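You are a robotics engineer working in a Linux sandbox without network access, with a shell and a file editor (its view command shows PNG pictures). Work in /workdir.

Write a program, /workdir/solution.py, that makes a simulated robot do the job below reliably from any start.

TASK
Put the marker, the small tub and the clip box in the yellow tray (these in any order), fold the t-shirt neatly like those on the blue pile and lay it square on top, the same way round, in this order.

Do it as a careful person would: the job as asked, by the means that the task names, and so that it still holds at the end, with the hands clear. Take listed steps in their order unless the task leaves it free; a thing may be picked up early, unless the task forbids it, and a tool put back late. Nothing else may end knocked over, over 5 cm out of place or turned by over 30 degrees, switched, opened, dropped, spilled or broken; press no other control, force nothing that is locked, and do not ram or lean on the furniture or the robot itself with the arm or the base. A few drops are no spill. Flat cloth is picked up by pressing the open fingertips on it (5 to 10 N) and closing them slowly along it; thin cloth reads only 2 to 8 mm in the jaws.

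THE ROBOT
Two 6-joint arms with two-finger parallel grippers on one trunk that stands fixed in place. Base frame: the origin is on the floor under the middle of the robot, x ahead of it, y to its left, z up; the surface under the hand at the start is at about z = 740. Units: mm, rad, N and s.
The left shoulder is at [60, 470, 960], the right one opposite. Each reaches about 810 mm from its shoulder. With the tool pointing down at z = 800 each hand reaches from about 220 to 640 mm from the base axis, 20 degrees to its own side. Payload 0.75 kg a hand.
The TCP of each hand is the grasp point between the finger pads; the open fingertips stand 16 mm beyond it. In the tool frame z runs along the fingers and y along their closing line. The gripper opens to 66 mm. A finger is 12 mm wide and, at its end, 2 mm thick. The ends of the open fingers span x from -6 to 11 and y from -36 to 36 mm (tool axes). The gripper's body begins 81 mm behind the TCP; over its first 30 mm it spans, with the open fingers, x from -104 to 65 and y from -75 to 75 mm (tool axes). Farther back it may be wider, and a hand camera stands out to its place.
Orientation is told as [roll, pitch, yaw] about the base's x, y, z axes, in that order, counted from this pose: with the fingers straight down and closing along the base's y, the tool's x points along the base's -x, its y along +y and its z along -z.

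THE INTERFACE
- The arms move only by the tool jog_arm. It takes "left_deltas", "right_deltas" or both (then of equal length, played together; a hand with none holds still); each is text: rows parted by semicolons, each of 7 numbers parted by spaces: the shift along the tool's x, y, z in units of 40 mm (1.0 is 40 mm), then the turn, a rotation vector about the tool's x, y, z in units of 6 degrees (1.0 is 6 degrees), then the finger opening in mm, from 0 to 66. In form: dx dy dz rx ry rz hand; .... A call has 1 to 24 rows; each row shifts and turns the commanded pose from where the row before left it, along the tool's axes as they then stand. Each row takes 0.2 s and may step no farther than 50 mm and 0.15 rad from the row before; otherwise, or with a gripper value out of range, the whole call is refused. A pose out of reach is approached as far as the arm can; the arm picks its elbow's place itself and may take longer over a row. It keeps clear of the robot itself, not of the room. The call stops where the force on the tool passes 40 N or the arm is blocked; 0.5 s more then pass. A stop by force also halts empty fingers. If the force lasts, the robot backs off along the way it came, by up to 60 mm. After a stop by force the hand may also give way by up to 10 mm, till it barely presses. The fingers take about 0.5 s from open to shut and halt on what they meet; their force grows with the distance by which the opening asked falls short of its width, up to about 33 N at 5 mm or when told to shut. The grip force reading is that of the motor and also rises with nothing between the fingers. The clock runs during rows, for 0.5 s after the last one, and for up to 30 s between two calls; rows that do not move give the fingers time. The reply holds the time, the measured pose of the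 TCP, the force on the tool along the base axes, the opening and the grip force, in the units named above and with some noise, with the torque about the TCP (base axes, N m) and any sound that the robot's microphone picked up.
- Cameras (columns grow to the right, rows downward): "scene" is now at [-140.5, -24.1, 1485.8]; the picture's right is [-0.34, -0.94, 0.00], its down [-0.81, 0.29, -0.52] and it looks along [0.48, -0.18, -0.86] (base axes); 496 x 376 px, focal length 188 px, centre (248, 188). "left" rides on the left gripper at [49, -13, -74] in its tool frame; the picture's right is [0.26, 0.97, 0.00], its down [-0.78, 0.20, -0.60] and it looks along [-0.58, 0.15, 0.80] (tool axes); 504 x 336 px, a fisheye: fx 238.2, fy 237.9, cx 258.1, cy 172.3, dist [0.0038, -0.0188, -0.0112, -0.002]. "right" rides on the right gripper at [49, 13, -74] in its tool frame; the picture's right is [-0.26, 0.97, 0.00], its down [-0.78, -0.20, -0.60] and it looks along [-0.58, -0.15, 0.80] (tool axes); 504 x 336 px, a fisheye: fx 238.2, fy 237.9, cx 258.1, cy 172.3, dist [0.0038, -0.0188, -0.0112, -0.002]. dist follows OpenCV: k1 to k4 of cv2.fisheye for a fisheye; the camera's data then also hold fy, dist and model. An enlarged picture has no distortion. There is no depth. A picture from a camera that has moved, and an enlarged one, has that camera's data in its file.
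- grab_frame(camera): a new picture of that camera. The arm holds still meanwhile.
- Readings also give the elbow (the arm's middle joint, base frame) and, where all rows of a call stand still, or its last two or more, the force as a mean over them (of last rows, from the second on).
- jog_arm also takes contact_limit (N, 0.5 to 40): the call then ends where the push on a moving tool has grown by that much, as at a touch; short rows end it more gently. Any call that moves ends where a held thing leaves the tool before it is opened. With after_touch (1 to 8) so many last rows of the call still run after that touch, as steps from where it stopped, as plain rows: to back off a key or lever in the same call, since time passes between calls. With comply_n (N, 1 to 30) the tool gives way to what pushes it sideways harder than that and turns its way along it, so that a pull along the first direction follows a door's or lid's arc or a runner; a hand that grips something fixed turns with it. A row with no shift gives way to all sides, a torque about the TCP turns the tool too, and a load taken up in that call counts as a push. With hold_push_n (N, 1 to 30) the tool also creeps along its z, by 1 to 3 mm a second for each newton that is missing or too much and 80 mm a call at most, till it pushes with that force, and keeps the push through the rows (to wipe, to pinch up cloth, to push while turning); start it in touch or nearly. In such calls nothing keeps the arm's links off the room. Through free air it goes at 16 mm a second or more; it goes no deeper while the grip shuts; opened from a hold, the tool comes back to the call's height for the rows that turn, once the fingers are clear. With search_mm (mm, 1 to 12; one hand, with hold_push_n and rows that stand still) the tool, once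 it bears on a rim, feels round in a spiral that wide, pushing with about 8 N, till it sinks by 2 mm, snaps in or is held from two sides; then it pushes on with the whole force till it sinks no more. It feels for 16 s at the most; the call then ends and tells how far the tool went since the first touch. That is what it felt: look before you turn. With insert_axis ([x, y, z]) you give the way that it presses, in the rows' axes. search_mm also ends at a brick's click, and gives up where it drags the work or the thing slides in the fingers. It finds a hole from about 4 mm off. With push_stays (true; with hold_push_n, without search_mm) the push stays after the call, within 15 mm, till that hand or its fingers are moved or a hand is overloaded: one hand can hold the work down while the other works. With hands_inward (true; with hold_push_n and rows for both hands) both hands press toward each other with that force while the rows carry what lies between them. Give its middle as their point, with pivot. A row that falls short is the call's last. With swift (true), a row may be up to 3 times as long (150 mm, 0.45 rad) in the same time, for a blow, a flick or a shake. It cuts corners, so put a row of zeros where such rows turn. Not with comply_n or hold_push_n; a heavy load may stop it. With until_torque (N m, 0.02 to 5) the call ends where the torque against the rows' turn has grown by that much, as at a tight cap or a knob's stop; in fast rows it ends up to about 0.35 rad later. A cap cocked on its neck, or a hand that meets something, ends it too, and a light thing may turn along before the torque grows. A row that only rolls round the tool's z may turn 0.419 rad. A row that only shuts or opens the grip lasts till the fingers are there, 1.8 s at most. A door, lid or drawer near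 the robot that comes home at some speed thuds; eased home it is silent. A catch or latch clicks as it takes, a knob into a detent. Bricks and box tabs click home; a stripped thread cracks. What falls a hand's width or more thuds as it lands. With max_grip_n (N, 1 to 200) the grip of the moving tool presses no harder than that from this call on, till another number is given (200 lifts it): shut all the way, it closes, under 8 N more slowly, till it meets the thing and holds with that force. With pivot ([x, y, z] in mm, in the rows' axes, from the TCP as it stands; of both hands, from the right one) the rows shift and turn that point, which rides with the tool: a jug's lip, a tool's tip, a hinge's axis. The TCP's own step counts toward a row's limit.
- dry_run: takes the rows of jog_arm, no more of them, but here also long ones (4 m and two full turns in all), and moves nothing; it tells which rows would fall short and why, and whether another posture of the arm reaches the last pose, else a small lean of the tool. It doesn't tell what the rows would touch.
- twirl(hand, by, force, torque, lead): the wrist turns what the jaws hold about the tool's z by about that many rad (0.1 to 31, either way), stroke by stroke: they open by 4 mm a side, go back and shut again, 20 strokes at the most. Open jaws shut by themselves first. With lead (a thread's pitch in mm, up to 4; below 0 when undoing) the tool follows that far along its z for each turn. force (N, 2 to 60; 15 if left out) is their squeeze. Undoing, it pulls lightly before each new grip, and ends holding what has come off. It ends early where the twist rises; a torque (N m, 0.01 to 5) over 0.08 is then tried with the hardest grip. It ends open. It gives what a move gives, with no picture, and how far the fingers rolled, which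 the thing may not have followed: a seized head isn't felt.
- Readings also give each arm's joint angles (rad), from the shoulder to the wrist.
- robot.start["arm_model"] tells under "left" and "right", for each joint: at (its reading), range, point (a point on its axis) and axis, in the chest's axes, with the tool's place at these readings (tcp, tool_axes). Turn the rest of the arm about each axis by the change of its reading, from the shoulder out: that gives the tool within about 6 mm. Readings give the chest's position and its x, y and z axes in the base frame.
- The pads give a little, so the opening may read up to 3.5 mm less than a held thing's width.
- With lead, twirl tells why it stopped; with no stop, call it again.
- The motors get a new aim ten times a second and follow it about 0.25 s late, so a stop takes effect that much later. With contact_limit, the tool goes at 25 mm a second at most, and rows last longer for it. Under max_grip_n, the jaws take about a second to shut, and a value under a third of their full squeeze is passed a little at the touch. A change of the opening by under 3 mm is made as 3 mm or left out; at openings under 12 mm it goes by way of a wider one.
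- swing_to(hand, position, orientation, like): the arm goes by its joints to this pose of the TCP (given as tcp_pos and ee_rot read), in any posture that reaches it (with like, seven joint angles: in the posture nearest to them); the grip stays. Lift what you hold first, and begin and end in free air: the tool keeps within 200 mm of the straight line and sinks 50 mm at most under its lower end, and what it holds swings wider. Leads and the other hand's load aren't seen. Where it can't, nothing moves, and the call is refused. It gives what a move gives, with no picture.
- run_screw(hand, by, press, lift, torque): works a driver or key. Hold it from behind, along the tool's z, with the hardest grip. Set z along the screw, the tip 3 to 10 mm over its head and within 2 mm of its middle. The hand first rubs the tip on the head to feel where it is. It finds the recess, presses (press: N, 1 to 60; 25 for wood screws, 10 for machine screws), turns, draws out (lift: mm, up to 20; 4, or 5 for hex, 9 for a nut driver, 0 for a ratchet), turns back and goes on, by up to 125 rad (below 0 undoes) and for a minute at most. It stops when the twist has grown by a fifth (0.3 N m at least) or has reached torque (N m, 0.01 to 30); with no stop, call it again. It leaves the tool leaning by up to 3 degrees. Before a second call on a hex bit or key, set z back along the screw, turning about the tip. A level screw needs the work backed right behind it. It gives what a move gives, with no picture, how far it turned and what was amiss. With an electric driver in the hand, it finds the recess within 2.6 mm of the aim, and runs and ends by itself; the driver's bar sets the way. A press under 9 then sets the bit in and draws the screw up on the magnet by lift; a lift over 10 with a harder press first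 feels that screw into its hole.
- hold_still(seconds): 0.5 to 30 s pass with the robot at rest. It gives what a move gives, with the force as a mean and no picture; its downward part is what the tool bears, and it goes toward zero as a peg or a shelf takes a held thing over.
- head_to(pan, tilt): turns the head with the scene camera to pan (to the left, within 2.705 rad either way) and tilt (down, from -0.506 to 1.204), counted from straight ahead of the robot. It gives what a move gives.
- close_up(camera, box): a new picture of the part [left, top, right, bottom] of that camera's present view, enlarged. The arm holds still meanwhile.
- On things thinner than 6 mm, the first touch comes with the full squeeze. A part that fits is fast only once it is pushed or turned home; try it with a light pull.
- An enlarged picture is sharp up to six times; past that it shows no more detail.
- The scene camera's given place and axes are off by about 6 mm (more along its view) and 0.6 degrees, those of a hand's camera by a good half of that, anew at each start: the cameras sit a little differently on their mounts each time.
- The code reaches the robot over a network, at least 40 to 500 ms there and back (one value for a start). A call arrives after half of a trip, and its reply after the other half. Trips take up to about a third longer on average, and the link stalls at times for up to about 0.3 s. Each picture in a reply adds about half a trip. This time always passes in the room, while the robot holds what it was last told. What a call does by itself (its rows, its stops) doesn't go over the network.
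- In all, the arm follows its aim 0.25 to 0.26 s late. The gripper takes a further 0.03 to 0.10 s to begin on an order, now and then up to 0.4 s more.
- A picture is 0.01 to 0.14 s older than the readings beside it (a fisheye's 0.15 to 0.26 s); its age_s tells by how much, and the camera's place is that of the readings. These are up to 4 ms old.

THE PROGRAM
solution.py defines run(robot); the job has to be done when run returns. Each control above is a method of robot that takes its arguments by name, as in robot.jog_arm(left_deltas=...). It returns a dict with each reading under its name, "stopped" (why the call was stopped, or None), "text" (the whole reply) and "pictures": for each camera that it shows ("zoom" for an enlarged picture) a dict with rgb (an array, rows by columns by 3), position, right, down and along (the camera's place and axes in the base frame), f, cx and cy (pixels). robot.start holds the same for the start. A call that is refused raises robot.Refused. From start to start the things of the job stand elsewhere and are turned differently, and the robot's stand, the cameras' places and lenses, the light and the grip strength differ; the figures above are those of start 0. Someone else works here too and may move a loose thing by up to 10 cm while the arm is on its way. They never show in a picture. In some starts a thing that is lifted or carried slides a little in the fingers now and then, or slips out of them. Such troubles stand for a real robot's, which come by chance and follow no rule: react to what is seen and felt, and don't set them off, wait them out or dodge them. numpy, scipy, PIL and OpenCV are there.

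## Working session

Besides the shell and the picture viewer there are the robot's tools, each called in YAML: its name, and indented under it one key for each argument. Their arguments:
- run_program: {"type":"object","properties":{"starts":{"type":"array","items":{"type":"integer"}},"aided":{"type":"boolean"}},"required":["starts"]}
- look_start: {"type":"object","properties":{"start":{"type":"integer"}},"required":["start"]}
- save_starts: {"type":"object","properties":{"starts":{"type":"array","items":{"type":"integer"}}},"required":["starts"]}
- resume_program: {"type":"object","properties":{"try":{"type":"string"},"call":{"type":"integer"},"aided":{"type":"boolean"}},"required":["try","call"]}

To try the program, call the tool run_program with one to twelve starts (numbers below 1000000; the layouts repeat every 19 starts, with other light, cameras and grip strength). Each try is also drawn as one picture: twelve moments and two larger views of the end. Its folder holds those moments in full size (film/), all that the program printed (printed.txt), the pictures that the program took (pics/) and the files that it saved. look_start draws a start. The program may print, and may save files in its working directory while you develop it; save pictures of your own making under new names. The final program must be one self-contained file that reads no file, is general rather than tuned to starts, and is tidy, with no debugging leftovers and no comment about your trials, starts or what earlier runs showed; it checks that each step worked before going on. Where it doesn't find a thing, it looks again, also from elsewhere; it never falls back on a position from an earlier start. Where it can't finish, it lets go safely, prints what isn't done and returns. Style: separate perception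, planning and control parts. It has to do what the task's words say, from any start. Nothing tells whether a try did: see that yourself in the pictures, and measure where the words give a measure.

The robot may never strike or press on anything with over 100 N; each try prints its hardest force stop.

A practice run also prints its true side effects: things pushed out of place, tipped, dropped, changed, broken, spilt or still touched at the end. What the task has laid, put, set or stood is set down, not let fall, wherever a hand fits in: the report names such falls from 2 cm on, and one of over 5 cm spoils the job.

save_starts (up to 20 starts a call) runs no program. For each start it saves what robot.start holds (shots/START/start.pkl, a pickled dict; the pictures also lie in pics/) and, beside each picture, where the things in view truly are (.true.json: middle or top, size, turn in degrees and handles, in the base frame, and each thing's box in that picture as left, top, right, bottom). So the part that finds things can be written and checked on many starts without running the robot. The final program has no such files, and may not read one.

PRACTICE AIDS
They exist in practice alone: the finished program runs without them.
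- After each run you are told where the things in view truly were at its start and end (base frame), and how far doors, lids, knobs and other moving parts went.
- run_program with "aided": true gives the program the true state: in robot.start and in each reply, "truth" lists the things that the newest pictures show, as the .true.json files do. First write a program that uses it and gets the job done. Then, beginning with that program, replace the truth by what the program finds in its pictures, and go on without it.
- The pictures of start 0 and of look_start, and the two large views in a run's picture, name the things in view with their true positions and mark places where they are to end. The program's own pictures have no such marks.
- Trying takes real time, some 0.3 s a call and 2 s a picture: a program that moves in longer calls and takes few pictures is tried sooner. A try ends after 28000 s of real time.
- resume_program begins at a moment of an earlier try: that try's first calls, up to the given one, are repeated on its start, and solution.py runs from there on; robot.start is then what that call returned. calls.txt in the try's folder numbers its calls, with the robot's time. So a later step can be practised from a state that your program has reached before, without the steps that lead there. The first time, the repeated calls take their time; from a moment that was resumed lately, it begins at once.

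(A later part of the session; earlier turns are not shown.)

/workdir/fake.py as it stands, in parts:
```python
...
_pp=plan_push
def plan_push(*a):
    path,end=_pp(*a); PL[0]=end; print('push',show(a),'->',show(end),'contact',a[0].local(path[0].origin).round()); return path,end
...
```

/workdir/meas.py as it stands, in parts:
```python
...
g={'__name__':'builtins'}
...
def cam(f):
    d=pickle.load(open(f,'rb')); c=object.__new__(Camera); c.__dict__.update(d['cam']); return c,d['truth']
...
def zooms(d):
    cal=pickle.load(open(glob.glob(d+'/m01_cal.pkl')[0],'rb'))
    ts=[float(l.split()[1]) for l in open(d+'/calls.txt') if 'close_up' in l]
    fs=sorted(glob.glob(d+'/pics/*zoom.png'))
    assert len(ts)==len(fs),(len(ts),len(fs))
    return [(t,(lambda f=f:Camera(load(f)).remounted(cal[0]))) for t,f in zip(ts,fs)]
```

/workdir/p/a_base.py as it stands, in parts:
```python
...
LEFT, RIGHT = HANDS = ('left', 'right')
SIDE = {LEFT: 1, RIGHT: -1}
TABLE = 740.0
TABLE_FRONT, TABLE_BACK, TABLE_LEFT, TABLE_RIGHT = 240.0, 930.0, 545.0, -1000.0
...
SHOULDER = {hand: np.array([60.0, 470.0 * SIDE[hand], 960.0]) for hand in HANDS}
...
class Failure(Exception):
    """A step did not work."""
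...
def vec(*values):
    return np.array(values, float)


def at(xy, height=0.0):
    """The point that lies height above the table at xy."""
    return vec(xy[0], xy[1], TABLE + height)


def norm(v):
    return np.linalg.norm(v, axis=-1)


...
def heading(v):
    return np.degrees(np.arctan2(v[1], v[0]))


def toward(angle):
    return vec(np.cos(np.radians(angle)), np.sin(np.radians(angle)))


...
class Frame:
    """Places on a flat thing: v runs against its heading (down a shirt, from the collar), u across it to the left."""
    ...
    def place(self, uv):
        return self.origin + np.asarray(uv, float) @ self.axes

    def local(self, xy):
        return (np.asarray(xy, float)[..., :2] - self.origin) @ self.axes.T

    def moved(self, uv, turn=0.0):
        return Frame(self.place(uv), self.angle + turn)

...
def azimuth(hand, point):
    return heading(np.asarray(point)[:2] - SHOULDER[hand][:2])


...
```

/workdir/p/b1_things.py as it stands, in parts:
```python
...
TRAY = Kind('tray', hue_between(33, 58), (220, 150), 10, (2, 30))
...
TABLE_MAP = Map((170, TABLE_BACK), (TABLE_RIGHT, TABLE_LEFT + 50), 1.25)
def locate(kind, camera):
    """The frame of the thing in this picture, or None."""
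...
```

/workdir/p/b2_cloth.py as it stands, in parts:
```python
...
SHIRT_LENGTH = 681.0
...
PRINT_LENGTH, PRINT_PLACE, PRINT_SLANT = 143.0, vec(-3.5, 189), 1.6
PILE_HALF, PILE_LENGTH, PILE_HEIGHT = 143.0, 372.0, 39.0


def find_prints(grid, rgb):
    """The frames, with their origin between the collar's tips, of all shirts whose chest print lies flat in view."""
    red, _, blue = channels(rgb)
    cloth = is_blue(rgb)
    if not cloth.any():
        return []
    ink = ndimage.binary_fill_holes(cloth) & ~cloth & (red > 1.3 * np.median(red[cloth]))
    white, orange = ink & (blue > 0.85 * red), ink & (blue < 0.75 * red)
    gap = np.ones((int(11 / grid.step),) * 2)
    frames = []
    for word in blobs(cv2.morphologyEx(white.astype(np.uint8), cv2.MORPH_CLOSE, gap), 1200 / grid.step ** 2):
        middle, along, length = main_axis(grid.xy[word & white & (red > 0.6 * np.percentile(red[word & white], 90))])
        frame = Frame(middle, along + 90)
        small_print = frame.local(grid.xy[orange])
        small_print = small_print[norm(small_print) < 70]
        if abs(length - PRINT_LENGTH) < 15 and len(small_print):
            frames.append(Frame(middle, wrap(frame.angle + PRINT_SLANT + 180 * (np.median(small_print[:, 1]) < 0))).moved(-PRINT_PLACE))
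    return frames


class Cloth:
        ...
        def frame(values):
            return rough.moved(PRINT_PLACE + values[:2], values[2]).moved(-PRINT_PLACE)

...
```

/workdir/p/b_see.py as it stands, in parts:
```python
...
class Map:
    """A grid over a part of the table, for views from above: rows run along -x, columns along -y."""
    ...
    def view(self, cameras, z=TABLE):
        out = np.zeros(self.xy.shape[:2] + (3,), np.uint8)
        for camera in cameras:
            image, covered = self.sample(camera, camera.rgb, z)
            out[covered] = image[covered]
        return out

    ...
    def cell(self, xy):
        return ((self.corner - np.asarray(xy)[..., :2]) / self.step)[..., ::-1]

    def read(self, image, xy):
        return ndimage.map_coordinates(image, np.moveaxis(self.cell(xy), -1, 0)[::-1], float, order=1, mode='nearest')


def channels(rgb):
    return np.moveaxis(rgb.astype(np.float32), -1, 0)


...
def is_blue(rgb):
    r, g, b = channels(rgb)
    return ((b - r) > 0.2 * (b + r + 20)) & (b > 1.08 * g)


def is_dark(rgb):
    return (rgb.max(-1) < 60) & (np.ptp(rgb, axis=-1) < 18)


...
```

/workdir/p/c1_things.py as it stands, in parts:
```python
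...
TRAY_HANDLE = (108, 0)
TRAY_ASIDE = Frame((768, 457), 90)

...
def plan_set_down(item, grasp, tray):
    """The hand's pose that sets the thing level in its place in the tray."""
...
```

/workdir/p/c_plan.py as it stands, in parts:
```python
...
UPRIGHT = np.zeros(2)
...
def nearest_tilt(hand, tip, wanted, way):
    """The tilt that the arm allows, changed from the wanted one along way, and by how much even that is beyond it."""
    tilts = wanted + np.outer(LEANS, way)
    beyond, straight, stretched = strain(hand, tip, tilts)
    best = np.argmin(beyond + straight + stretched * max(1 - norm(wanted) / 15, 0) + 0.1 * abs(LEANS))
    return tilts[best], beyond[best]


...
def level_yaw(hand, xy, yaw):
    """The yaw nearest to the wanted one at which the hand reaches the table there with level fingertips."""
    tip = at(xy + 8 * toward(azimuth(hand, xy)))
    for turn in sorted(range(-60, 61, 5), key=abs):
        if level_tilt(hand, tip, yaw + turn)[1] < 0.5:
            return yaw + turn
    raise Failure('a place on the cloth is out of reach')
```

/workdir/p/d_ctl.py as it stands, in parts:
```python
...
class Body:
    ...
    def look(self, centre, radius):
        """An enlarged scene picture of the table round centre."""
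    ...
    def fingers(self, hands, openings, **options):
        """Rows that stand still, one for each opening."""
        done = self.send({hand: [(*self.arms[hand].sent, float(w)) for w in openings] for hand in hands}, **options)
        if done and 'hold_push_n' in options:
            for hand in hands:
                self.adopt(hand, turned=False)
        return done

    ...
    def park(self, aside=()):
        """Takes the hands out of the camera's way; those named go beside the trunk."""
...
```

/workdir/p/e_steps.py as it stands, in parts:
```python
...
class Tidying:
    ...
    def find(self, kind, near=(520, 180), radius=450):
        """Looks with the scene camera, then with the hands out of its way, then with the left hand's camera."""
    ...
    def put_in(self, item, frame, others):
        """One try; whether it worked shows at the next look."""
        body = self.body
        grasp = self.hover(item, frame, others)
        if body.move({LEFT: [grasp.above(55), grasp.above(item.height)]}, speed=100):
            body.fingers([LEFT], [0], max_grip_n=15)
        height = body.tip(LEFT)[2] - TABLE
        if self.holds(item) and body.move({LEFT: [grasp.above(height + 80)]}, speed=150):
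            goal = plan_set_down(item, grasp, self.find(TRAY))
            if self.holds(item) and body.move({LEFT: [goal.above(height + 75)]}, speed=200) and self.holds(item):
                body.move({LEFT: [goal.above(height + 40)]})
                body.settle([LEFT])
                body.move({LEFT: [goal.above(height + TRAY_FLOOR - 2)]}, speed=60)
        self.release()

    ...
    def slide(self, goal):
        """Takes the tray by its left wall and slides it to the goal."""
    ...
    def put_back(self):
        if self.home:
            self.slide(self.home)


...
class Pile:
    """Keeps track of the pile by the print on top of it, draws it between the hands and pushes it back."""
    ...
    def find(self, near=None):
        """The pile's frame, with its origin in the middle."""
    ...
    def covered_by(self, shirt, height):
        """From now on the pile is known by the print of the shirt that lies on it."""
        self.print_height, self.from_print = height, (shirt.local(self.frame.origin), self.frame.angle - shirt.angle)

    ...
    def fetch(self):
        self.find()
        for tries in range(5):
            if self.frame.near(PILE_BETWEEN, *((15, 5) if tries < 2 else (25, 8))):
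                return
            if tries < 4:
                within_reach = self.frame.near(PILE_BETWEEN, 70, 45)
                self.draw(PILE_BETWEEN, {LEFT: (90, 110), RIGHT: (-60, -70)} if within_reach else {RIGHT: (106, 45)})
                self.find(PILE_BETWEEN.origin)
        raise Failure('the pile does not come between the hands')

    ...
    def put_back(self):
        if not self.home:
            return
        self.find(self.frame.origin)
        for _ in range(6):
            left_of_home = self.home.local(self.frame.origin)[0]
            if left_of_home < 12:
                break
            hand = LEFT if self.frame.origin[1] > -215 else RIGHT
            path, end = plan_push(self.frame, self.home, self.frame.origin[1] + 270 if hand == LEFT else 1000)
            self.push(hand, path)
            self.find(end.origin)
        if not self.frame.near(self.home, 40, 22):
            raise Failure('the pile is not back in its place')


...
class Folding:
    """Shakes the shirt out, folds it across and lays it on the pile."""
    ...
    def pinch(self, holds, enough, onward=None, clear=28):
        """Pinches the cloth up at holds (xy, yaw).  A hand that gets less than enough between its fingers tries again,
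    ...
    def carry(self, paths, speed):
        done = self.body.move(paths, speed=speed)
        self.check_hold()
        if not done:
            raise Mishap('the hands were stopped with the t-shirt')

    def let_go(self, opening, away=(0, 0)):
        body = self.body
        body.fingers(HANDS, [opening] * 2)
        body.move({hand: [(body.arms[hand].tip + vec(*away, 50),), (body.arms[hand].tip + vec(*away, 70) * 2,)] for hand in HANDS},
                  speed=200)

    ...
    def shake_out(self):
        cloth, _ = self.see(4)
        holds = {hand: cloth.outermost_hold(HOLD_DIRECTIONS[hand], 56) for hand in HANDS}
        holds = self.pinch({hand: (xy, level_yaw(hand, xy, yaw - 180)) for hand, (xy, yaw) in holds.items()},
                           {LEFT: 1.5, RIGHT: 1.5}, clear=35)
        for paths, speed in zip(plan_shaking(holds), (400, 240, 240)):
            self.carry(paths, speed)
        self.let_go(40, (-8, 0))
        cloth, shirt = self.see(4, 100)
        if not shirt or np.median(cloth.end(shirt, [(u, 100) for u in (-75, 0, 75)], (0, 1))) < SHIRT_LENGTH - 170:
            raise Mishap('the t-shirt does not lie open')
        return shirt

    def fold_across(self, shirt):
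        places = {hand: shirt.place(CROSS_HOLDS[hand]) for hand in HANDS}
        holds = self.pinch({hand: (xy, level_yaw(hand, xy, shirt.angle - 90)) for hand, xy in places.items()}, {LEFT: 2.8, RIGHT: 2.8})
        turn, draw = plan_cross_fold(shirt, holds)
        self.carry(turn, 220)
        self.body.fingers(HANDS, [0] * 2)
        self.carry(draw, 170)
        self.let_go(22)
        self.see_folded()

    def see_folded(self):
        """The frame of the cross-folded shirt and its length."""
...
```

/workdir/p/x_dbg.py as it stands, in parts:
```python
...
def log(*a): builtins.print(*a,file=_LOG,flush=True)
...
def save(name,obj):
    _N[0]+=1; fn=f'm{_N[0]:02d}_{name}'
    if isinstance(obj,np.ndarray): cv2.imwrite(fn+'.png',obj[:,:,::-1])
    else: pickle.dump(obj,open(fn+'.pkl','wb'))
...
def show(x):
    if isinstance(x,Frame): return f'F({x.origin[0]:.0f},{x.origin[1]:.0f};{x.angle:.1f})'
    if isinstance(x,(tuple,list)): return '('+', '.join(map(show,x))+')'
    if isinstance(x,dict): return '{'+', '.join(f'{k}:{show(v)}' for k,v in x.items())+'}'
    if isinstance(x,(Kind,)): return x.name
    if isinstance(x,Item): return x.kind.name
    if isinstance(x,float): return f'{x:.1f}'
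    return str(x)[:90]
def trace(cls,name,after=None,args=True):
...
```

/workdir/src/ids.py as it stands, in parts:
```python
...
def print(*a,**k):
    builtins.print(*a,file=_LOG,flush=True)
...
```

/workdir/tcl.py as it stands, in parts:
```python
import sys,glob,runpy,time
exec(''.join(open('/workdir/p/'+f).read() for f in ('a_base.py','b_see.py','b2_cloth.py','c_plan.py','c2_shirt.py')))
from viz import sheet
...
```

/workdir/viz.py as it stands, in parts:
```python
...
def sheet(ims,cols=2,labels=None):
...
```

```bash
cd /workdir; cat > tmp/t_cov.py <<'E'
import sys,time; sys.path.insert(0,'.')
from meas import *
import meas
ls=meas.g['least_squares']; last=[]
def spy(*a,**k):
    r=ls(*a,**k); last.append(r); return r
meas.g['least_squares']=spy
run=sys.argv[1]; ims=[]
for d in sorted(glob.glob(f'runs/{run}*')):
    f=glob.glob(d+'/m*_final.pkl')
    if not f: continue
    off=None
    for x in [x for x in sorted(glob.glob(d+'/m*_pile.pkl')) if x>f[-1]]:
        c,T=cam(x); P=sorted([t for t in T if t['name'].startswith('folded')],key=lambda t:-t['centre'][2])
        last.clear(); fr=locate(COVERED_PILE,c)
        w=[t for t in T if t['name']=='work t-shirt']
        r=min(last[:2],key=lambda r:r.cost)
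        print(d[-7:],x[-13:],bool(fr),r.x.round(),np.percentile(abs(r.fun),70).round(1),[(p['centre'][:2],p['yaw']+90) for p in P][:1],[t['centre'] for t in w])
        if len(ims)<12:
            G=Map((r.x[0]-300,r.x[0]+300),(r.x[1]-280,r.x[1]+280),1.5); im=G.view([c],767); o=im.copy(); o[is_blue(im)]//=2; o[is_dark(im)]=(255,0,0)
            cv2.polylines(o,[G.cell(Frame(r.x[:2],r.x[2]).place([(143,175),(-143,175),(-143,-175),(143,-175)])).astype(np.int32)],True,(0,255,0)); ims.append(o[:400,:373,::-1].copy())
cv2.imwrite('tmp/a.png',sheet(ims,4,['']*len(ims)))
E
python3 tmp/t_cov.py 020
```

```text
_start0 /m14_pile.pkl False [ 387. -145.  171.   -1.] 1.4 [([418.0, -152.0], -13.0)] [[389.0, -146.0, 797.0]]
_start0 /m15_pile.pkl False [ 413. -280.  -83.    0.] 3.3 [([425.0, -271.0], 13.0)] [[396.0, -279.0, 797.0]]
start11 /m14_pile.pkl False [ 403. -140.  177.   -0.] 1.1 [([426.0, -149.0], -9.0)] [[399.0, -140.0, 794.0]]
start12 /m14_pile.pkl True [ 413. -155.  166.  -14.] 9.1 [([429.0, -156.0], -11.0)] [[417.0, -133.0, 793.0]]
start12 /m15_pile.pkl False [ 412. -252. -148.   -3.] 5.3 [([439.0, -255.0], 22.0)] [[417.0, -242.0, 792.0]]
start12 /m16_pile.pkl False [ 482. -416. -156.   -0.] 1.9 [] [[493.0, -417.0, 792.0]]
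start12 /m17_pile.pkl False [ 525. -567. -163.    3.] 4.4 [] [[539.0, -568.0, 792.0]]
start12 /m18_pile.pkl False [ 585. -720.  168.   26.] 1.9 [] [[587.0, -725.0, 792.0]]
start13 /m15_pile.pkl False [ 411. -141.  172.   -8.] 1.0 [([423.0, -146.0], -12.0)] [[393.0, -136.0, 795.0]]
start13 /m16_pile.pkl False [ 427. -266. -167.   -0.] 0.5 [([438.0, -259.0], 10.0)] [[406.0, -261.0, 795.0]]
start13 /m17_pile.pkl False [ 471. -578. -166.    3.] 0.8 [] [[458.0, -565.0, 795.0]]
start13 /m18_pile.pkl False [ 525. -760.  189.   16.] 1.8 [] [[485.0, -733.0, 795.0]]
start16 /m15_pile.pkl True [ 400. -144.  166.  -14.] 6.8 [([425.0, -150.0], -13.0)] [[400.0, -146.0, 793.0]]
start16 /m16_pile.pkl False [ 418. -261. -158.   -1.] 0.6 [([435.0, -267.0], 20.0)] [[411.0, -277.0, 793.0]]
start16 /m17_pile.pkl False [ 528. -578. -161.   -0.] 0.5 [] [[516.0, -583.0, 793.0]]
start16 /m18_pile.pkl False [ 576. -742.  197.   -0.] 0.5 [] [[564.0, -745.0, 793.0]]
_start3 /m14_pile.pkl True [ 419. -152.  167.   -9.] 6.9 [([424.0, -160.0], -12.0)] [[390.0, -150.0, 796.0]]
_start3 /m15_pile.pkl True [ 420. -263. -161.   -7.] 4.6 [([434.0, -264.0], 20.0)] [[400.0, -274.0, 796.0]]
_start6 /m15_pile.pkl True [ 403. -143.  167.  -14.] 4.3 [([423.0, -145.0], -12.0)] [[403.0, -138.0, 794.0]]
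_start6 /m16_pile.pkl False [ 402. -255. -158.    1.] 1.2 [([431.0, -261.0], 21.0)] [[411.0, -266.0, 794.0]]
_start6 /m17_pile.pkl False [ 549. -583. -163.   -4.] 0.6 [] [[532.0, -590.0, 793.0]]
_start6 /m18_pile.pkl False [ 592. -754. -170.   -0.] 0.5 [] [[579.0, -753.0, 793.0]]
_start9 /m14_pile.pkl True [ 404. -147.  169.  -11.] 3.2 [([425.0, -153.0], -10.0)] [[394.0, -143.0, 793.0]]
```

View /workdir/tmp/a.png

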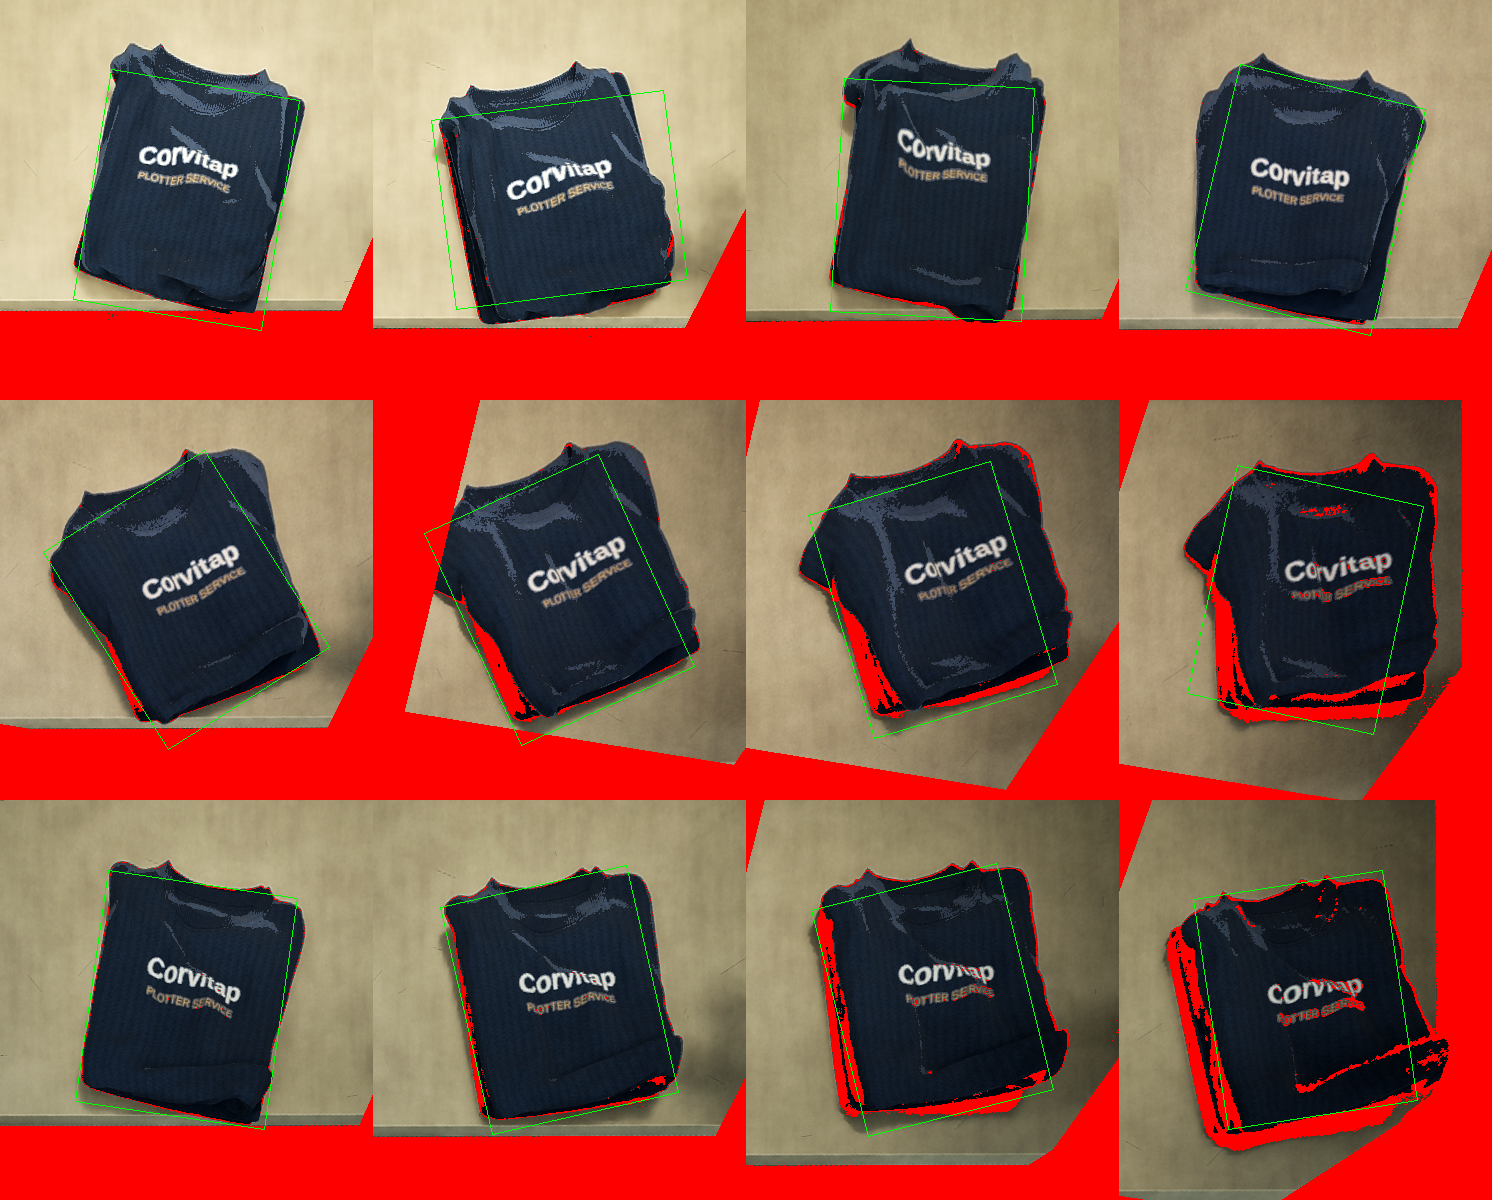

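```bash
cd /workdir; cp old/p020/b1_things.py old/p020/a_base.py p/; python3 - <<'E'
def sub(f,a,b):
    s=open('p/'+f).read(); assert s.count(a)==1,(f,a,s.count(a)); open('p/'+f,'w').write(s.replace(a,b))
sub('b2_cloth.py',"PILE_HEIGHT = 143.0, 372.0, 39.0\n","PILE_HEIGHT = 143.0, 372.0, 39.0\nTABLE_MAP = Map((170, TABLE_BACK), (TABLE_RIGHT, TABLE_LEFT + 25), 1.25)\n")
sub('b_see.py',"(b - r) > 0.2 * (b + r + 20)) & (b > 1.08 * g)","(b - r) > 0.12 * (b + r + 20)) & (b > 1.08 * g)")
sub('b2_cloth.py',"< 15 and len(small_print)","< 30 and len(small_print)")
E
cat > tmp/t_pr.py <<'E'
import sys,time; sys.path.insert(0,'.')
from meas import *
run=sys.argv[1]; ims=[]
def dbg(grid,rgb):
    red, _, blue = channels(rgb); cloth = is_blue(rgb)
    ink = ndimage.binary_fill_holes(cloth) & ~cloth & (red > 1.3 * np.median(red[cloth]))
    white, orange = ink & (blue > 0.85 * red), ink & (blue < 0.75 * red)
    o=rgb.copy(); o[cloth]=(0,0,120); o[white]=255; o[orange]=(255,128,0); return o
for d in sorted(glob.glob(f'runs/{run}*')):
    f=glob.glob(d+'/m*_final.pkl')
    Z=zooms(d); L=open(d+'/log.txt').read()
    m=re.findall(r'## Pile.put_back \(\) call \d+ t ([0-9.]+)',L)
    if not m or 'lay_on_pile' not in L: continue
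    for t,z in Z:
        if t<float(m[0])-1: continue
        c=z(); rgb=TABLE_MAP.view([c],799)
        if is_blue(rgb).sum()<30000: continue
        P=find_prints(TABLE_MAP,rgb)
        print(d[-7:],t,[(p.moved((0,186)).origin.round(),round(p.angle)) for p in P])
        if (not P or abs(P[0].angle)>60) and len(ims)<8:
            xy=TABLE_MAP.cell(TABLE_MAP.xy[is_blue(rgb)].mean(0)).astype(int); sl=np.s_[max(xy[1]-190,0):xy[1]+190,max(xy[0]-190,0):xy[0]+190]
            ims+=[cv2.resize(x[sl][:,:,::-1],(380,380)) for x in (rgb,dbg(TABLE_MAP,rgb))]
if ims: cv2.imwrite('tmp/a.png',sheet(ims,4,['']*len(ims)))
print(len(ims))
E
python3 tmp/t_pr.py 020
```

```text
_start0 364.0 [(array([ 423., -137.]), -8)]
_start0 364.6 [(array([ 424., -137.]), -8)]
_start0 377.4 [(array([ 424., -264.]), 16)]
_start0 393.1 [(array([ 487., -569.]), 17)]
_start0 395.7 [(array([ 486., -569.]), 17)]
_start0 396.1 [(array([ 486., -569.]), 17)]
start11 308.6 [(array([ 453., -146.]), -13)]
start11 309.4 [(array([ 453., -146.]), -13)]
start11 323.9 [(array([ 464., -256.]), 20)]
start11 326.7 [(array([ 464., -257.]), 20)]
start11 327.4 [(array([ 464., -256.]), 20)]
start12 354.4 [(array([ 429., -139.]), -6)]
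start12 355.2 [(array([ 429., -139.]), -5)]
start12 370.2 [(array([ 430., -246.]), 25)]
start12 385.5 [(array([ 507., -420.]), 26)]
start12 400.8 [(array([ 555., -573.]), 21)]
start12 418.4 [(array([ 603., -732.]), 8)]
start13 311.6 [(array([ 420., -141.]), -17)]
start13 312.0 [(array([ 420., -141.]), -17)]
start13 324.4 [(array([ 433., -260.]), 5)]
start13 337.5 [(array([ 486., -565.]), 4)]
start13 348.9 [(array([ 513., -730.]), 9)]
start16 326.5 [(array([ 430., -155.]), -11)]
start16 327.0 [(array([ 431., -156.]), -11)]
start16 340.0 [(array([ 444., -274.]), 21)]
start16 353.5 [(array([ 550., -582.]), 20)]
start16 366.7 [(array([ 601., -746.]), 18)]
_start3 237.0 [(array([ 439., -154.]), -17)]
_start3 237.3 [(array([ 439., -154.]), -17)]
_start3 249.4 [(array([ 444., -258.]), 16)]
_start3 261.4 [(array([ 560., -547.]), 18)]
_start3 263.3 [(array([ 560., -547.]), 18)]
_start3 263.4 [(array([ 560., -548.]), 18)]
_start4 357.5 [(array([ 439., -137.]), -5)]
_start4 358.0 [(array([ 439., -138.]), -5)]
_start4 373.4 [(array([ 471., -266.]), 15)]
_start4 375.8 [(array([ 471., -266.]), 15)]
_start4 376.2 [(array([ 471., -266.]), 15)]
_start6 267.1 [(array([ 436., -152.]), -10)]
_start6 267.5 [(array([ 437., -152.]), -10)]
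_start6 279.3 [(array([ 445., -266.]), 22)]
_start6 292.3 [(array([ 566., -593.]), 21)]
_start6 304.3 [(array([ 612., -759.]), 16)]
_start9 300.0 [(array([ 438., -147.]), -5)]
_start9 300.5 [(array([ 439., -147.]), -5)]
_start9 313.2 [(array([ 455., -261.]), 17)]
_start9 315.2 [(array([ 455., -261.]), 17)]
_start9 315.6 [(array([ 455., -261.]), 17)]
0
```

```bash
cd /workdir; python3 - <<'E'
def sub(f,a,b):
    s=open('p/'+f).read(); assert s.count(a)==1,(f,a,s.count(a)); open('p/'+f,'w').write(s.replace(a,b))
sub('c1_things.py',"Frame((768, 457), 90)","Frame((795, 460), 90)")
s=open('p/c2_shirt.py').read()
a=s.index('HOLD_DIRECTIONS'); b=s.index('def plan_push')
s=s[:a]+'''HOLD_DIRECTIONS = {LEFT: 134.0, RIGHT: 188.0}
CROSS_HOLDS = {LEFT: vec(-180, 364), RIGHT: vec(190, 356)}
SIDE_LINES = {LEFT: 136.0, RIGHT: 128.0}
HEM_MARGIN, FOLD_MARGIN = 25.0, 32.0
PILE_BETWEEN = Frame((428, -147), -14)


def carrying(holds, stations):
    """Way points for hands that hold cloth at holds, each (place, yaw) in a frame that passes through
    the stations (origin, angle, height)."""
    return {hand: [(at(Frame(origin, angle).place(place), height), angle + yaw, UPRIGHT) for origin, angle, height in stations]
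            for hand, (place, yaw) in holds.items()}


def plan_shaking(holds):
    """Lifts the shirt clear of the table, lowers it behind the table's front edge and draws it over that."""
    span = {hand: (vec(SIDE[hand] * 262, 0), 0) for hand in HANDS}
    lift = carrying(span, [((480, -80), 0, 680)])
    lift[LEFT].insert(0, (at(holds[LEFT][0] + (10, 45), 210), holds[LEFT][1]))
    lift[RIGHT].insert(0, (at(holds[RIGHT][0] + (15, 0), 210), 0))
    lower = carrying(span, [((x, 70), 0, height) for x, height in ((300, 560), (205, 540), (215, 260), (300, 100))])
    draw = {LEFT: [(at((715, 326), 100), 0), (at((728, 326), 35), 0)],
            RIGHT: [(at((663, -187), 70), 0), (at((687, -187), 20), 0)]}
    return lift, lower, draw


def plan_cross_holds(shirt):
    """Where the open shirt is taken across its middle, well clear of the table's front edge."""
    holds = {}
    for hand, (u, v) in CROSS_HOLDS.items():
        xy = shirt.place((u, v))
        xy = xy + shirt.axes[0] * max(TABLE_FRONT + 32 - xy[0], 0) / shirt.axes[0, 0]
        holds[hand] = xy, level_yaw(hand, xy, shirt.angle - 90)
    return holds


def plan_cross_fold(holds):
    """Turns the hanging shirt to face the robot, lowers it behind the table's front edge and draws it over that."""
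    middle = np.mean([xy for xy, _ in holds.values()], 0)
    line = Frame(middle, heading(holds[RIGHT][0] - holds[LEFT][0]) % 360 - 90)
    grips = {hand: (line.local(xy), yaw - line.angle) for hand, (xy, yaw) in holds.items()}
    y = 40 + abs(grips[RIGHT][0][0])
    turn = [(middle + (15, 0), line.angle, 200), ((440, 100), 125, 440), ((330, y), 175, 450), ((240, y), 180, 440)]
    draw = [((x, y), 180, height) for x, height in ((215, 400), (215, 270), (300, 140), (530, 80), (590, 28))]
    return carrying(grips, turn), carrying(grips, draw)


def plan_side_holds(shirt, fold):
    """Where the side of the cross-folded shirt is taken: near the fold, and just within the hidden hem."""
    hem = 2 * fold - SHIRT_LENGTH
    levels = {RIGHT: np.clip(hem + HEM_MARGIN, 80, 150), LEFT: fold - FOLD_MARGIN}
    yaws = {RIGHT: shirt.angle - 168, LEFT: shirt.angle - 360}
    places = {hand: shirt.place((SIDE_LINES[hand], levels[hand])) for hand in HANDS}
    return {hand: (xy, level_yaw(hand, xy, yaws[hand])) for hand, xy in places.items()}


class Laying:
    """The ways of the hands that hold the side of the cross-folded shirt."""

    def __init__(self, shirt, fold, holds, pile):
        self.shirt, self.pile = shirt, pile
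        self.middle = np.mean([shirt.local(xy) for xy, _ in holds.values()], 0)
        self.grips = {hand: ((shirt.local(xy) - self.middle) * 1.02, yaw - shirt.angle) for hand, (xy, yaw) in holds.items()}
        self.level = self.middle[1] - fold / 2 - 10

    def over_pile(self, paths):
        """paths: for each hand (u, height) over the pile."""
        return {hand: [(at(self.pile.place(self.grips[hand][0] + (u, self.level)), PILE_HEIGHT + height),
                        self.pile.angle + 360 + self.grips[hand][1], UPRIGHT) for u, height in path] for hand, path in paths.items()}

    def turn(self):
        """Turns the hanging shirt the pile's way round."""
        return carrying(self.grips, [(self.shirt.place(self.middle) + (0, 40), 200, 300), ((460, 110), 240, 520), ((450, 60), 290, 590),
                                     (self.pile.place((100, self.level)), self.pile.angle + 360, PILE_HEIGHT + 540)])


'''+s[b:]
open('p/c2_shirt.py','w').write(s)
sub('e_steps.py','''        places = {hand: shirt.place(CROSS_HOLDS[hand]) for hand in HANDS}
        holds = self.pinch({hand: (xy, level_yaw(hand, xy, shirt.angle - 90)) for hand, xy in places.items()}, {LEFT: 2.8, RIGHT: 2.8})
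        turn, draw = plan_cross_fold(shirt, holds)
''','''        turn, draw = plan_cross_fold(self.pinch(plan_cross_holds(shirt), {LEFT: 2.8, RIGHT: 2.8}))
''')
sub('e_steps.py','''            goal = plan_set_down(item, grasp, self.find(TRAY))
''','''            goal = grasp
            with suppress(Failure):
                goal = plan_set_down(item, grasp, self.find(TRAY))
''')
sub('e_steps.py','''        if self.home:
            self.slide(self.home)
''','''        if not self.home:
            return
        way = np.linspace(TRAY_ASIDE.origin, self.home.origin, 30)
        if is_blue(TABLE_MAP.view([self.body.look((520, 180), 450)]))[tuple(TABLE_MAP.cell(way).T[::-1].astype(int))].sum() > 2:
            raise Failure('the t-shirt lies in its way')
        self.slide(self.home)
''')
sub('e_steps.py','''        self.find()
        for tries in range(5):''','''        self.find(self.frame.origin)
        for tries in range(5):''')
sub('e_steps.py',"*((15, 5) if tries < 2 else (25, 8))","*((15, 4) if tries < 2 else (25, 8))")
E
cat > p/x_var.py <<'E'
STARTS=[0,2,3,4,6,7,9,10,11,12,13,16]
K=[0]
def variant(st): K[0]=STARTS.index(st) if st in STARTS else 0
BACK=[(-120,165),(-70,130),(15,85),(90,52),(121,32)]
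def both(f,a,b): return {RIGHT:f(a),LEFT:f(b)}
PATHS={
 'N':{RIGHT:[(88,502),(60,478),(-75,345),(-150,272),(-150,180),(-100,135),(10,85),(90,52),(121,32)],
      LEFT:[(70,502),(30,478),(-125,345),(-178,275),(-158,180),(-102,135),(10,85),(90,52),(121,32)]},
 'D270':both(lambda u:[(80,470),(-50,290),(u,270),(-160,215)]+BACK,-225,-210),
 'D230':both(lambda u:[(80,470),(-20,250),(u,230),(-170,200)]+BACK,-255,-230),
 'D310':both(lambda u:[(80,470),(-40,320),(u,310),(-170,250),(-135,180)]+BACK[1:],-200,-190),
 'H270':both(lambda u:[(80,470),(-50,290),(u,270),(-150,245),(-100,195),(0,115),(90,55),(121,32)],-225,-210)}
def reachable(path,lay):
    out=[]
    for u,h in path:
        while True:
            tip=lay.over_pile({LEFT:[(u,h)]})[LEFT][0][0]
            if nearest_tilt(LEFT,tip,UPRIGHT,toward(azimuth(LEFT,tip)))[1]<.5: break
            u+=3
        out.append((u,h))
    return out
def lay_on_pile(self):
    body, pile = self.body, self.pile
    shirt, fold = self.see_folded()
    holds = self.pinch(plan_side_holds(shirt, fold), {LEFT: 2.6, RIGHT: 5.0}, {RIGHT: 18 * shirt.axes[1]})
    lay=Laying(shirt,fold,holds,pile.frame); log('PILEFRAME',show(pile.frame))
    self.carry(lay.turn(), 200)
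    body.look(at(pile.frame.origin,50),320)
    names=list(PATHS); k=K[0]%5
    for i,n in enumerate(names[k:]+names[:k]):
        if i: self.carry(lay.over_pile({h:[(60,230),(100,540)] for h in HANDS}),220)
        body.fingers(HANDS,[0]*3)
        P=dict(PATHS[n]); P[LEFT]=reachable(P[LEFT],lay); log('LAY',n,P[LEFT])
        self.carry(lay.over_pile(P),155)
        body.look(at(pile.frame.origin,50),320); save('lay'+n,LOOKS[-1])
    self.let_go(22, 10 * pile.frame.axes[0])
    body.park()
    height = PILE_HEIGHT + 20
    rgb = TABLE_MAP.view([body.look(at(pile.frame.origin, height), 320)], TABLE + height)
    for laid in find_prints(TABLE_MAP, rgb): pile.covered_by(laid, height)
Folding.lay_on_pile=lay_on_pile
trace(Folding,'lay_on_pile')
E
./mk.sh a_base.py b_see.py b1_things.py b2_cloth.py c_plan.py c1_things.py c2_shirt.py d_ctl.py e_steps.py x_dbg.py x_var.py; cat mock.py; cat fake.py
```

```text
import sys,os,pickle,json,runpy,numpy as np,glob,cv2
from scipy.spatial.transform import Rotation as Rot
from viz import load
R0=np.diag([-1.,1,-1])
class Refused(Exception): pass
class Mock:
    Refused=Refused
    def __init__(s,st):
        s.start=pickle.load(open(f'/workdir/shots/{st}/start.pkl','rb')); s.truth=json.load(open(f'/workdir/shots/{st}/pics/000_scene.true.json'))['things']; s.start['truth']=s.truth
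        s.p={h:np.array(s.start[h+'_tcp_pos']) for h in('left','right')}; s.R={h:Rot.from_euler('xyz',s.start[h+'_ee_rot']).as_matrix()@R0 for h in s.p}; s.w={h:66 for h in s.p}; s.t=0; s.held=0; s.stage='table'
        s.z=[load(f) for f in sorted(glob.glob('/workdir/runs/008_start0/pics/*zoom.png'))]; s.k=0; s.j6={h:None for h in s.p}
    def rep(s):
        r=dict(s.start,stopped=None,t=s.t,pictures={},text='')
        for h in s.p: r.update({h+'_tcp_pos':list(s.p[h]),h+'_ee_rot':list(Rot.from_matrix(s.R[h]@R0).as_euler('xyz')),h+'_gripper_width':max(s.w[h],s.held),h+'_finger_force':33 if s.w[h]<4 else 0})
        return r
    def jog_arm(s,swift=False,**k):
        for h in s.p:
            if h+'_deltas' not in k: continue
            rows=np.array([[float(x) for x in r.split()] for r in k[h+'_deltas'].split(';')]); assert len(rows)<=24
            worst=(0,); bad=None
            for r in rows:
                m=3 if swift else 1
                assert np.linalg.norm(r[:3])*40<=50*m and np.linalg.norm(r[3:6])*np.radians(6)<=.15*m and 0<=r[6]<=66,r
                s.p[h]=s.p[h]+s.R[h]@r[:3]*40; s.R[h]=s.R[h]@Rot.from_rotvec(r[3:6]*np.radians(6)).as_matrix(); s.w[h]=r[6]
                d=np.linalg.norm(s.p[h]-200*s.R[h][:,2]-[60,470 if h=='left' else -470,960])
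                sh=np.array([60,470 if h=='left' else -470,960.]); J=G['joint_axes'](h,s.p[h],s.R[h]); a5=J[4][0]
                j6=np.degrees(np.arctan2(np.cross(a5,s.R[h][:,1])@s.R[h][:,2],a5@s.R[h][:,1]))
                if s.j6[h] is not None: j6=s.j6[h]+(j6-s.j6[h]+180)%360-180
                s.j6[h]=j6; j5=np.degrees(np.arccos(np.clip(J[3][0]@s.R[h][:,2],-1,1))); j4=np.degrees(np.arccos(np.clip(a5@J[1][0],-1,1)))
                if abs(j6)>168 or j5<12 or j5>124 or j4>100: bad=(round(j4),round(j5),round(j6),s.p[h].round().tolist())
                worst=max(worst,(d,tuple(s.p[h].round().tolist())))
            if bad: print('JOINT',h,bad,'t',round(s.t))
            if worst[0]>603: print('REACH',h,worst[1],round(worst[0]),'t',round(s.t))
        s.t+=.2*len(rows)+.7; return s.rep()
    def swing_to(s,hand,position,orientation,like=None): s.j6[hand]=s.j6[hand] if like else None; s.p[hand]=np.array(position); s.R[hand]=Rot.from_euler('xyz',orientation).as_matrix()@R0; return s.rep()
    def head_to(s,**k): return s.rep()
    def hold_still(s,**k): return s.rep()
    def grab_frame(s,camera): return dict(pictures={camera:load('/workdir/runs/003_start0/pics/010_scene.png') if camera=='scene' else s.start['pictures'][camera]},truth=s.truth)
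    def close_up(s,camera,box):
        assert 0<=box[0]<box[2]<=496 and 0<=box[1]<box[3]<=376,box
        s.k+=1; z=s.z[(s.k-1)%4] if s.stage=='table' else s.stage[s.k%len(s.stage)]
        return dict(pictures={'zoom':z},truth=s.truth)
os.makedirs('tmp/mock',exist_ok=True); os.chdir('tmp/mock')
for st in sys.argv[1:]:
    g={'__name__':'sol'}; exec(compile(open('/workdir/solution.py').read(),'/workdir/solution.py','exec'),g); g['Calibration'].solve=lambda *a:True
    G=g; m=Mock(int(st)); g['M']=m; g['load']=load; exec(open('/workdir/fake.py').read(),g)
    g['run'](m); print(st,'ok',round(m.t))
DRAW=False
_T={t['name']:t for t in M.truth if 'centre' in t}
def _fr(n,d):
    t=_T.get(n); return Frame(t['centre'][:2],wrap(t['yaw']+90,180)) if t else d
ST={TRAY:Frame((360,190),8),TUB:_fr('small tub',Frame((600,300),0)),BOX:_fr('clip box',Frame((600,200),20)),MARKER:_fr('marker',Frame((600,100),70))}
locate=lambda kind,cam:ST[kind]
def around(cls,name,before=None,after=None):
    f=getattr(cls,name)
    def g(s,*a,**k):
        if before: before(s,*a)
        o=f(s,*a,**k)
        if after: after(s,*a)
        return o
    setattr(cls,name,g)
def _put(s,item,*a): ST[item.kind]=Frame(ST[TRAY].place(item.slot),ST[TRAY].angle)
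around(Tidying,'put_in',lambda s,item,*a:setattr(M,'held',item.width),_put)
GOAL=[None]
def _sl(s,goal): M.held=2.4; GOAL[0]=goal
def _rel(s):
    if GOAL[0]: ST[TRAY]=GOAL[0]; GOAL[0]=None
around(Tidying,'slide',_sl); around(Tidying,'release',None,_rel)
PL=[Frame((490+145*float(os.environ.get('X',0.5)),-740),float(os.environ.get('A',10)))]
Pile.candidates=lambda s,c:[PL[0]]
around(Pile,'draw',None,lambda s,goal,grips:PL.__setitem__(0,goal.moved((20,10),3) if len(grips)==1 else goal))
_pp=plan_push
def plan_push(*a):
    path,end=_pp(*a); PL[0]=end; print('push',show(a),'->',show(end),'contact',a[0].local(path[0].origin).round()); return path,end
R='/workdir/runs/019_start7/pics/%03d_zoom.png'
def stage(*k): M.stage=[load(R%i) for i in k]; M.k=1
def _shake(s): M.held=5.5; M.stage=[M.z[2],M.z[1]]; M.k=1
around(Folding,'shake_out',_shake)
around(Folding,'let_go',None,lambda s,*a:stage(*NEXT.pop(0)))
NEXT=[(122,123),(144,),(182,)]
around(Folding,'lay_on_pile',lambda s:stage(144))
```

```bash
cd /workdir; python3 mock.py 7 2>&1 | tail -30; grep -E '^(LAY|!!|PILEFR)' tmp/mock/log.txt
```

```text
JOINT left (0, 5, -64, [226.0, -294.0, 1060.0]) t 193
JOINT right (0, 92, -170, [461.0, -378.0, 1057.0]) t 193
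JOINT right (0, 91, -168, [464.0, -365.0, 1046.0]) t 198
JOINT right (0, 88, -169, [464.0, -366.0, 1032.0]) t 207
JOINT left (0, 3, -64, [224.0, -299.0, 1021.0]) t 213
JOINT right (0, 84, -169, [463.0, -370.0, 1010.0]) t 213
JOINT right (0, 103, -169, [464.0, -366.0, 1108.0]) t 223
JOINT left (0, 5, -64, [226.0, -294.0, 1060.0]) t 236
JOINT right (0, 94, -170, [461.0, -378.0, 1063.0]) t 236
JOINT right (0, 93, -169, [464.0, -366.0, 1059.0]) t 242
push (F(428,-147;-14.0), F(562,-740;10.0), 123.0) -> F(454,-266;10.6) contact [143. 125.]
push (F(454,-266;10.6), F(562,-740;10.0), 1000) -> F(525,-574;12.9) contact [143.   6.]
push (F(525,-574;12.9), F(562,-740;10.0), 1000) -> F(562,-740;10.0) contact [143.  -4.]
7 ok 300
PILEFRAME F(428,-147;-14.0)
LAY N [(70, 502), (30, 478), (-125, 345), (-178, 275), (-158, 180), (-102, 135), (10, 85), (90, 52), (121, 32)]
LAY D270 [(80, 470), (-50, 290), (-210, 270), (-160, 215), (-120, 165), (-70, 130), (15, 85), (90, 52), (121, 32)]
LAY D230 [(80, 470), (-20, 250), (-215, 230), (-170, 200), (-120, 165), (-70, 130), (15, 85), (90, 52), (121, 32)]
LAY D310 [(80, 470), (-40, 320), (-190, 310), (-170, 250), (-135, 180), (-70, 130), (15, 85), (90, 52), (121, 32)]
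LAY H270 [(80, 470), (-50, 290), (-210, 270), (-150, 245), (-100, 195), (0, 115), (90, 55), (121, 32)]
```

```bash
cd /workdir; python3 - <<'E'
def sub(f,a,b):
    s=open('p/'+f).read(); assert s.count(a)==1,(f,a,s.count(a)); open('p/'+f,'w').write(s.replace(a,b))
sub('c2_shirt.py',"self.grips = {hand: ((shirt.local(xy) - self.middle) * 1.02, yaw - shirt.angle) for hand, (xy, yaw) in holds.items()}",
 "self.grips = {hand: ((shirt.local(xy) - self.middle) * 1.02, LAYING_YAWS[hand]) for hand, (xy, _) in holds.items()}")
sub('c2_shirt.py',"HEM_MARGIN, FOLD_MARGIN =","LAYING_YAWS = {LEFT: -360.0, RIGHT: -183.0}\nHEM_MARGIN, FOLD_MARGIN =")
sub('x_var.py',"if nearest_tilt(LEFT,tip,UPRIGHT,toward(azimuth(LEFT,tip)))[1]<.5: break","if norm(tip-SHOULDER[LEFT])<797: break")
E
./mk.sh a_base.py b_see.py b1_things.py b2_cloth.py c_plan.py c1_things.py c2_shirt.py d_ctl.py e_steps.py x_dbg.py x_var.py; python3 mock.py 7 2>&1 | tail -30; grep -E '^(LAY|!!|PILEFR)' tmp/mock/log.txt
```

```text
push (F(428,-147;-14.0), F(562,-740;10.0), 123.0) -> F(454,-266;10.6) contact [143. 125.]
push (F(454,-266;10.6), F(562,-740;10.0), 1000) -> F(525,-574;12.9) contact [143.   6.]
push (F(525,-574;12.9), F(562,-740;10.0), 1000) -> F(562,-740;10.0) contact [143.  -4.]
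7 ok 297
PILEFRAME F(428,-147;-14.0)
LAY N [(70, 502), (30, 478), (-125, 345), (-178, 275), (-158, 180), (-102, 135), (10, 85), (90, 52), (121, 32)]
LAY D270 [(80, 470), (-50, 290), (-201, 270), (-160, 215), (-120, 165), (-70, 130), (15, 85), (90, 52), (121, 32)]
LAY D230 [(80, 470), (-20, 250), (-206, 230), (-170, 200), (-120, 165), (-70, 130), (15, 85), (90, 52), (121, 32)]
LAY D310 [(80, 470), (-40, 320), (-190, 310), (-170, 250), (-135, 180), (-70, 130), (15, 85), (90, 52), (121, 32)]
LAY H270 [(80, 470), (-50, 290), (-201, 270), (-150, 245), (-100, 195), (0, 115), (90, 55), (121, 32)]
```

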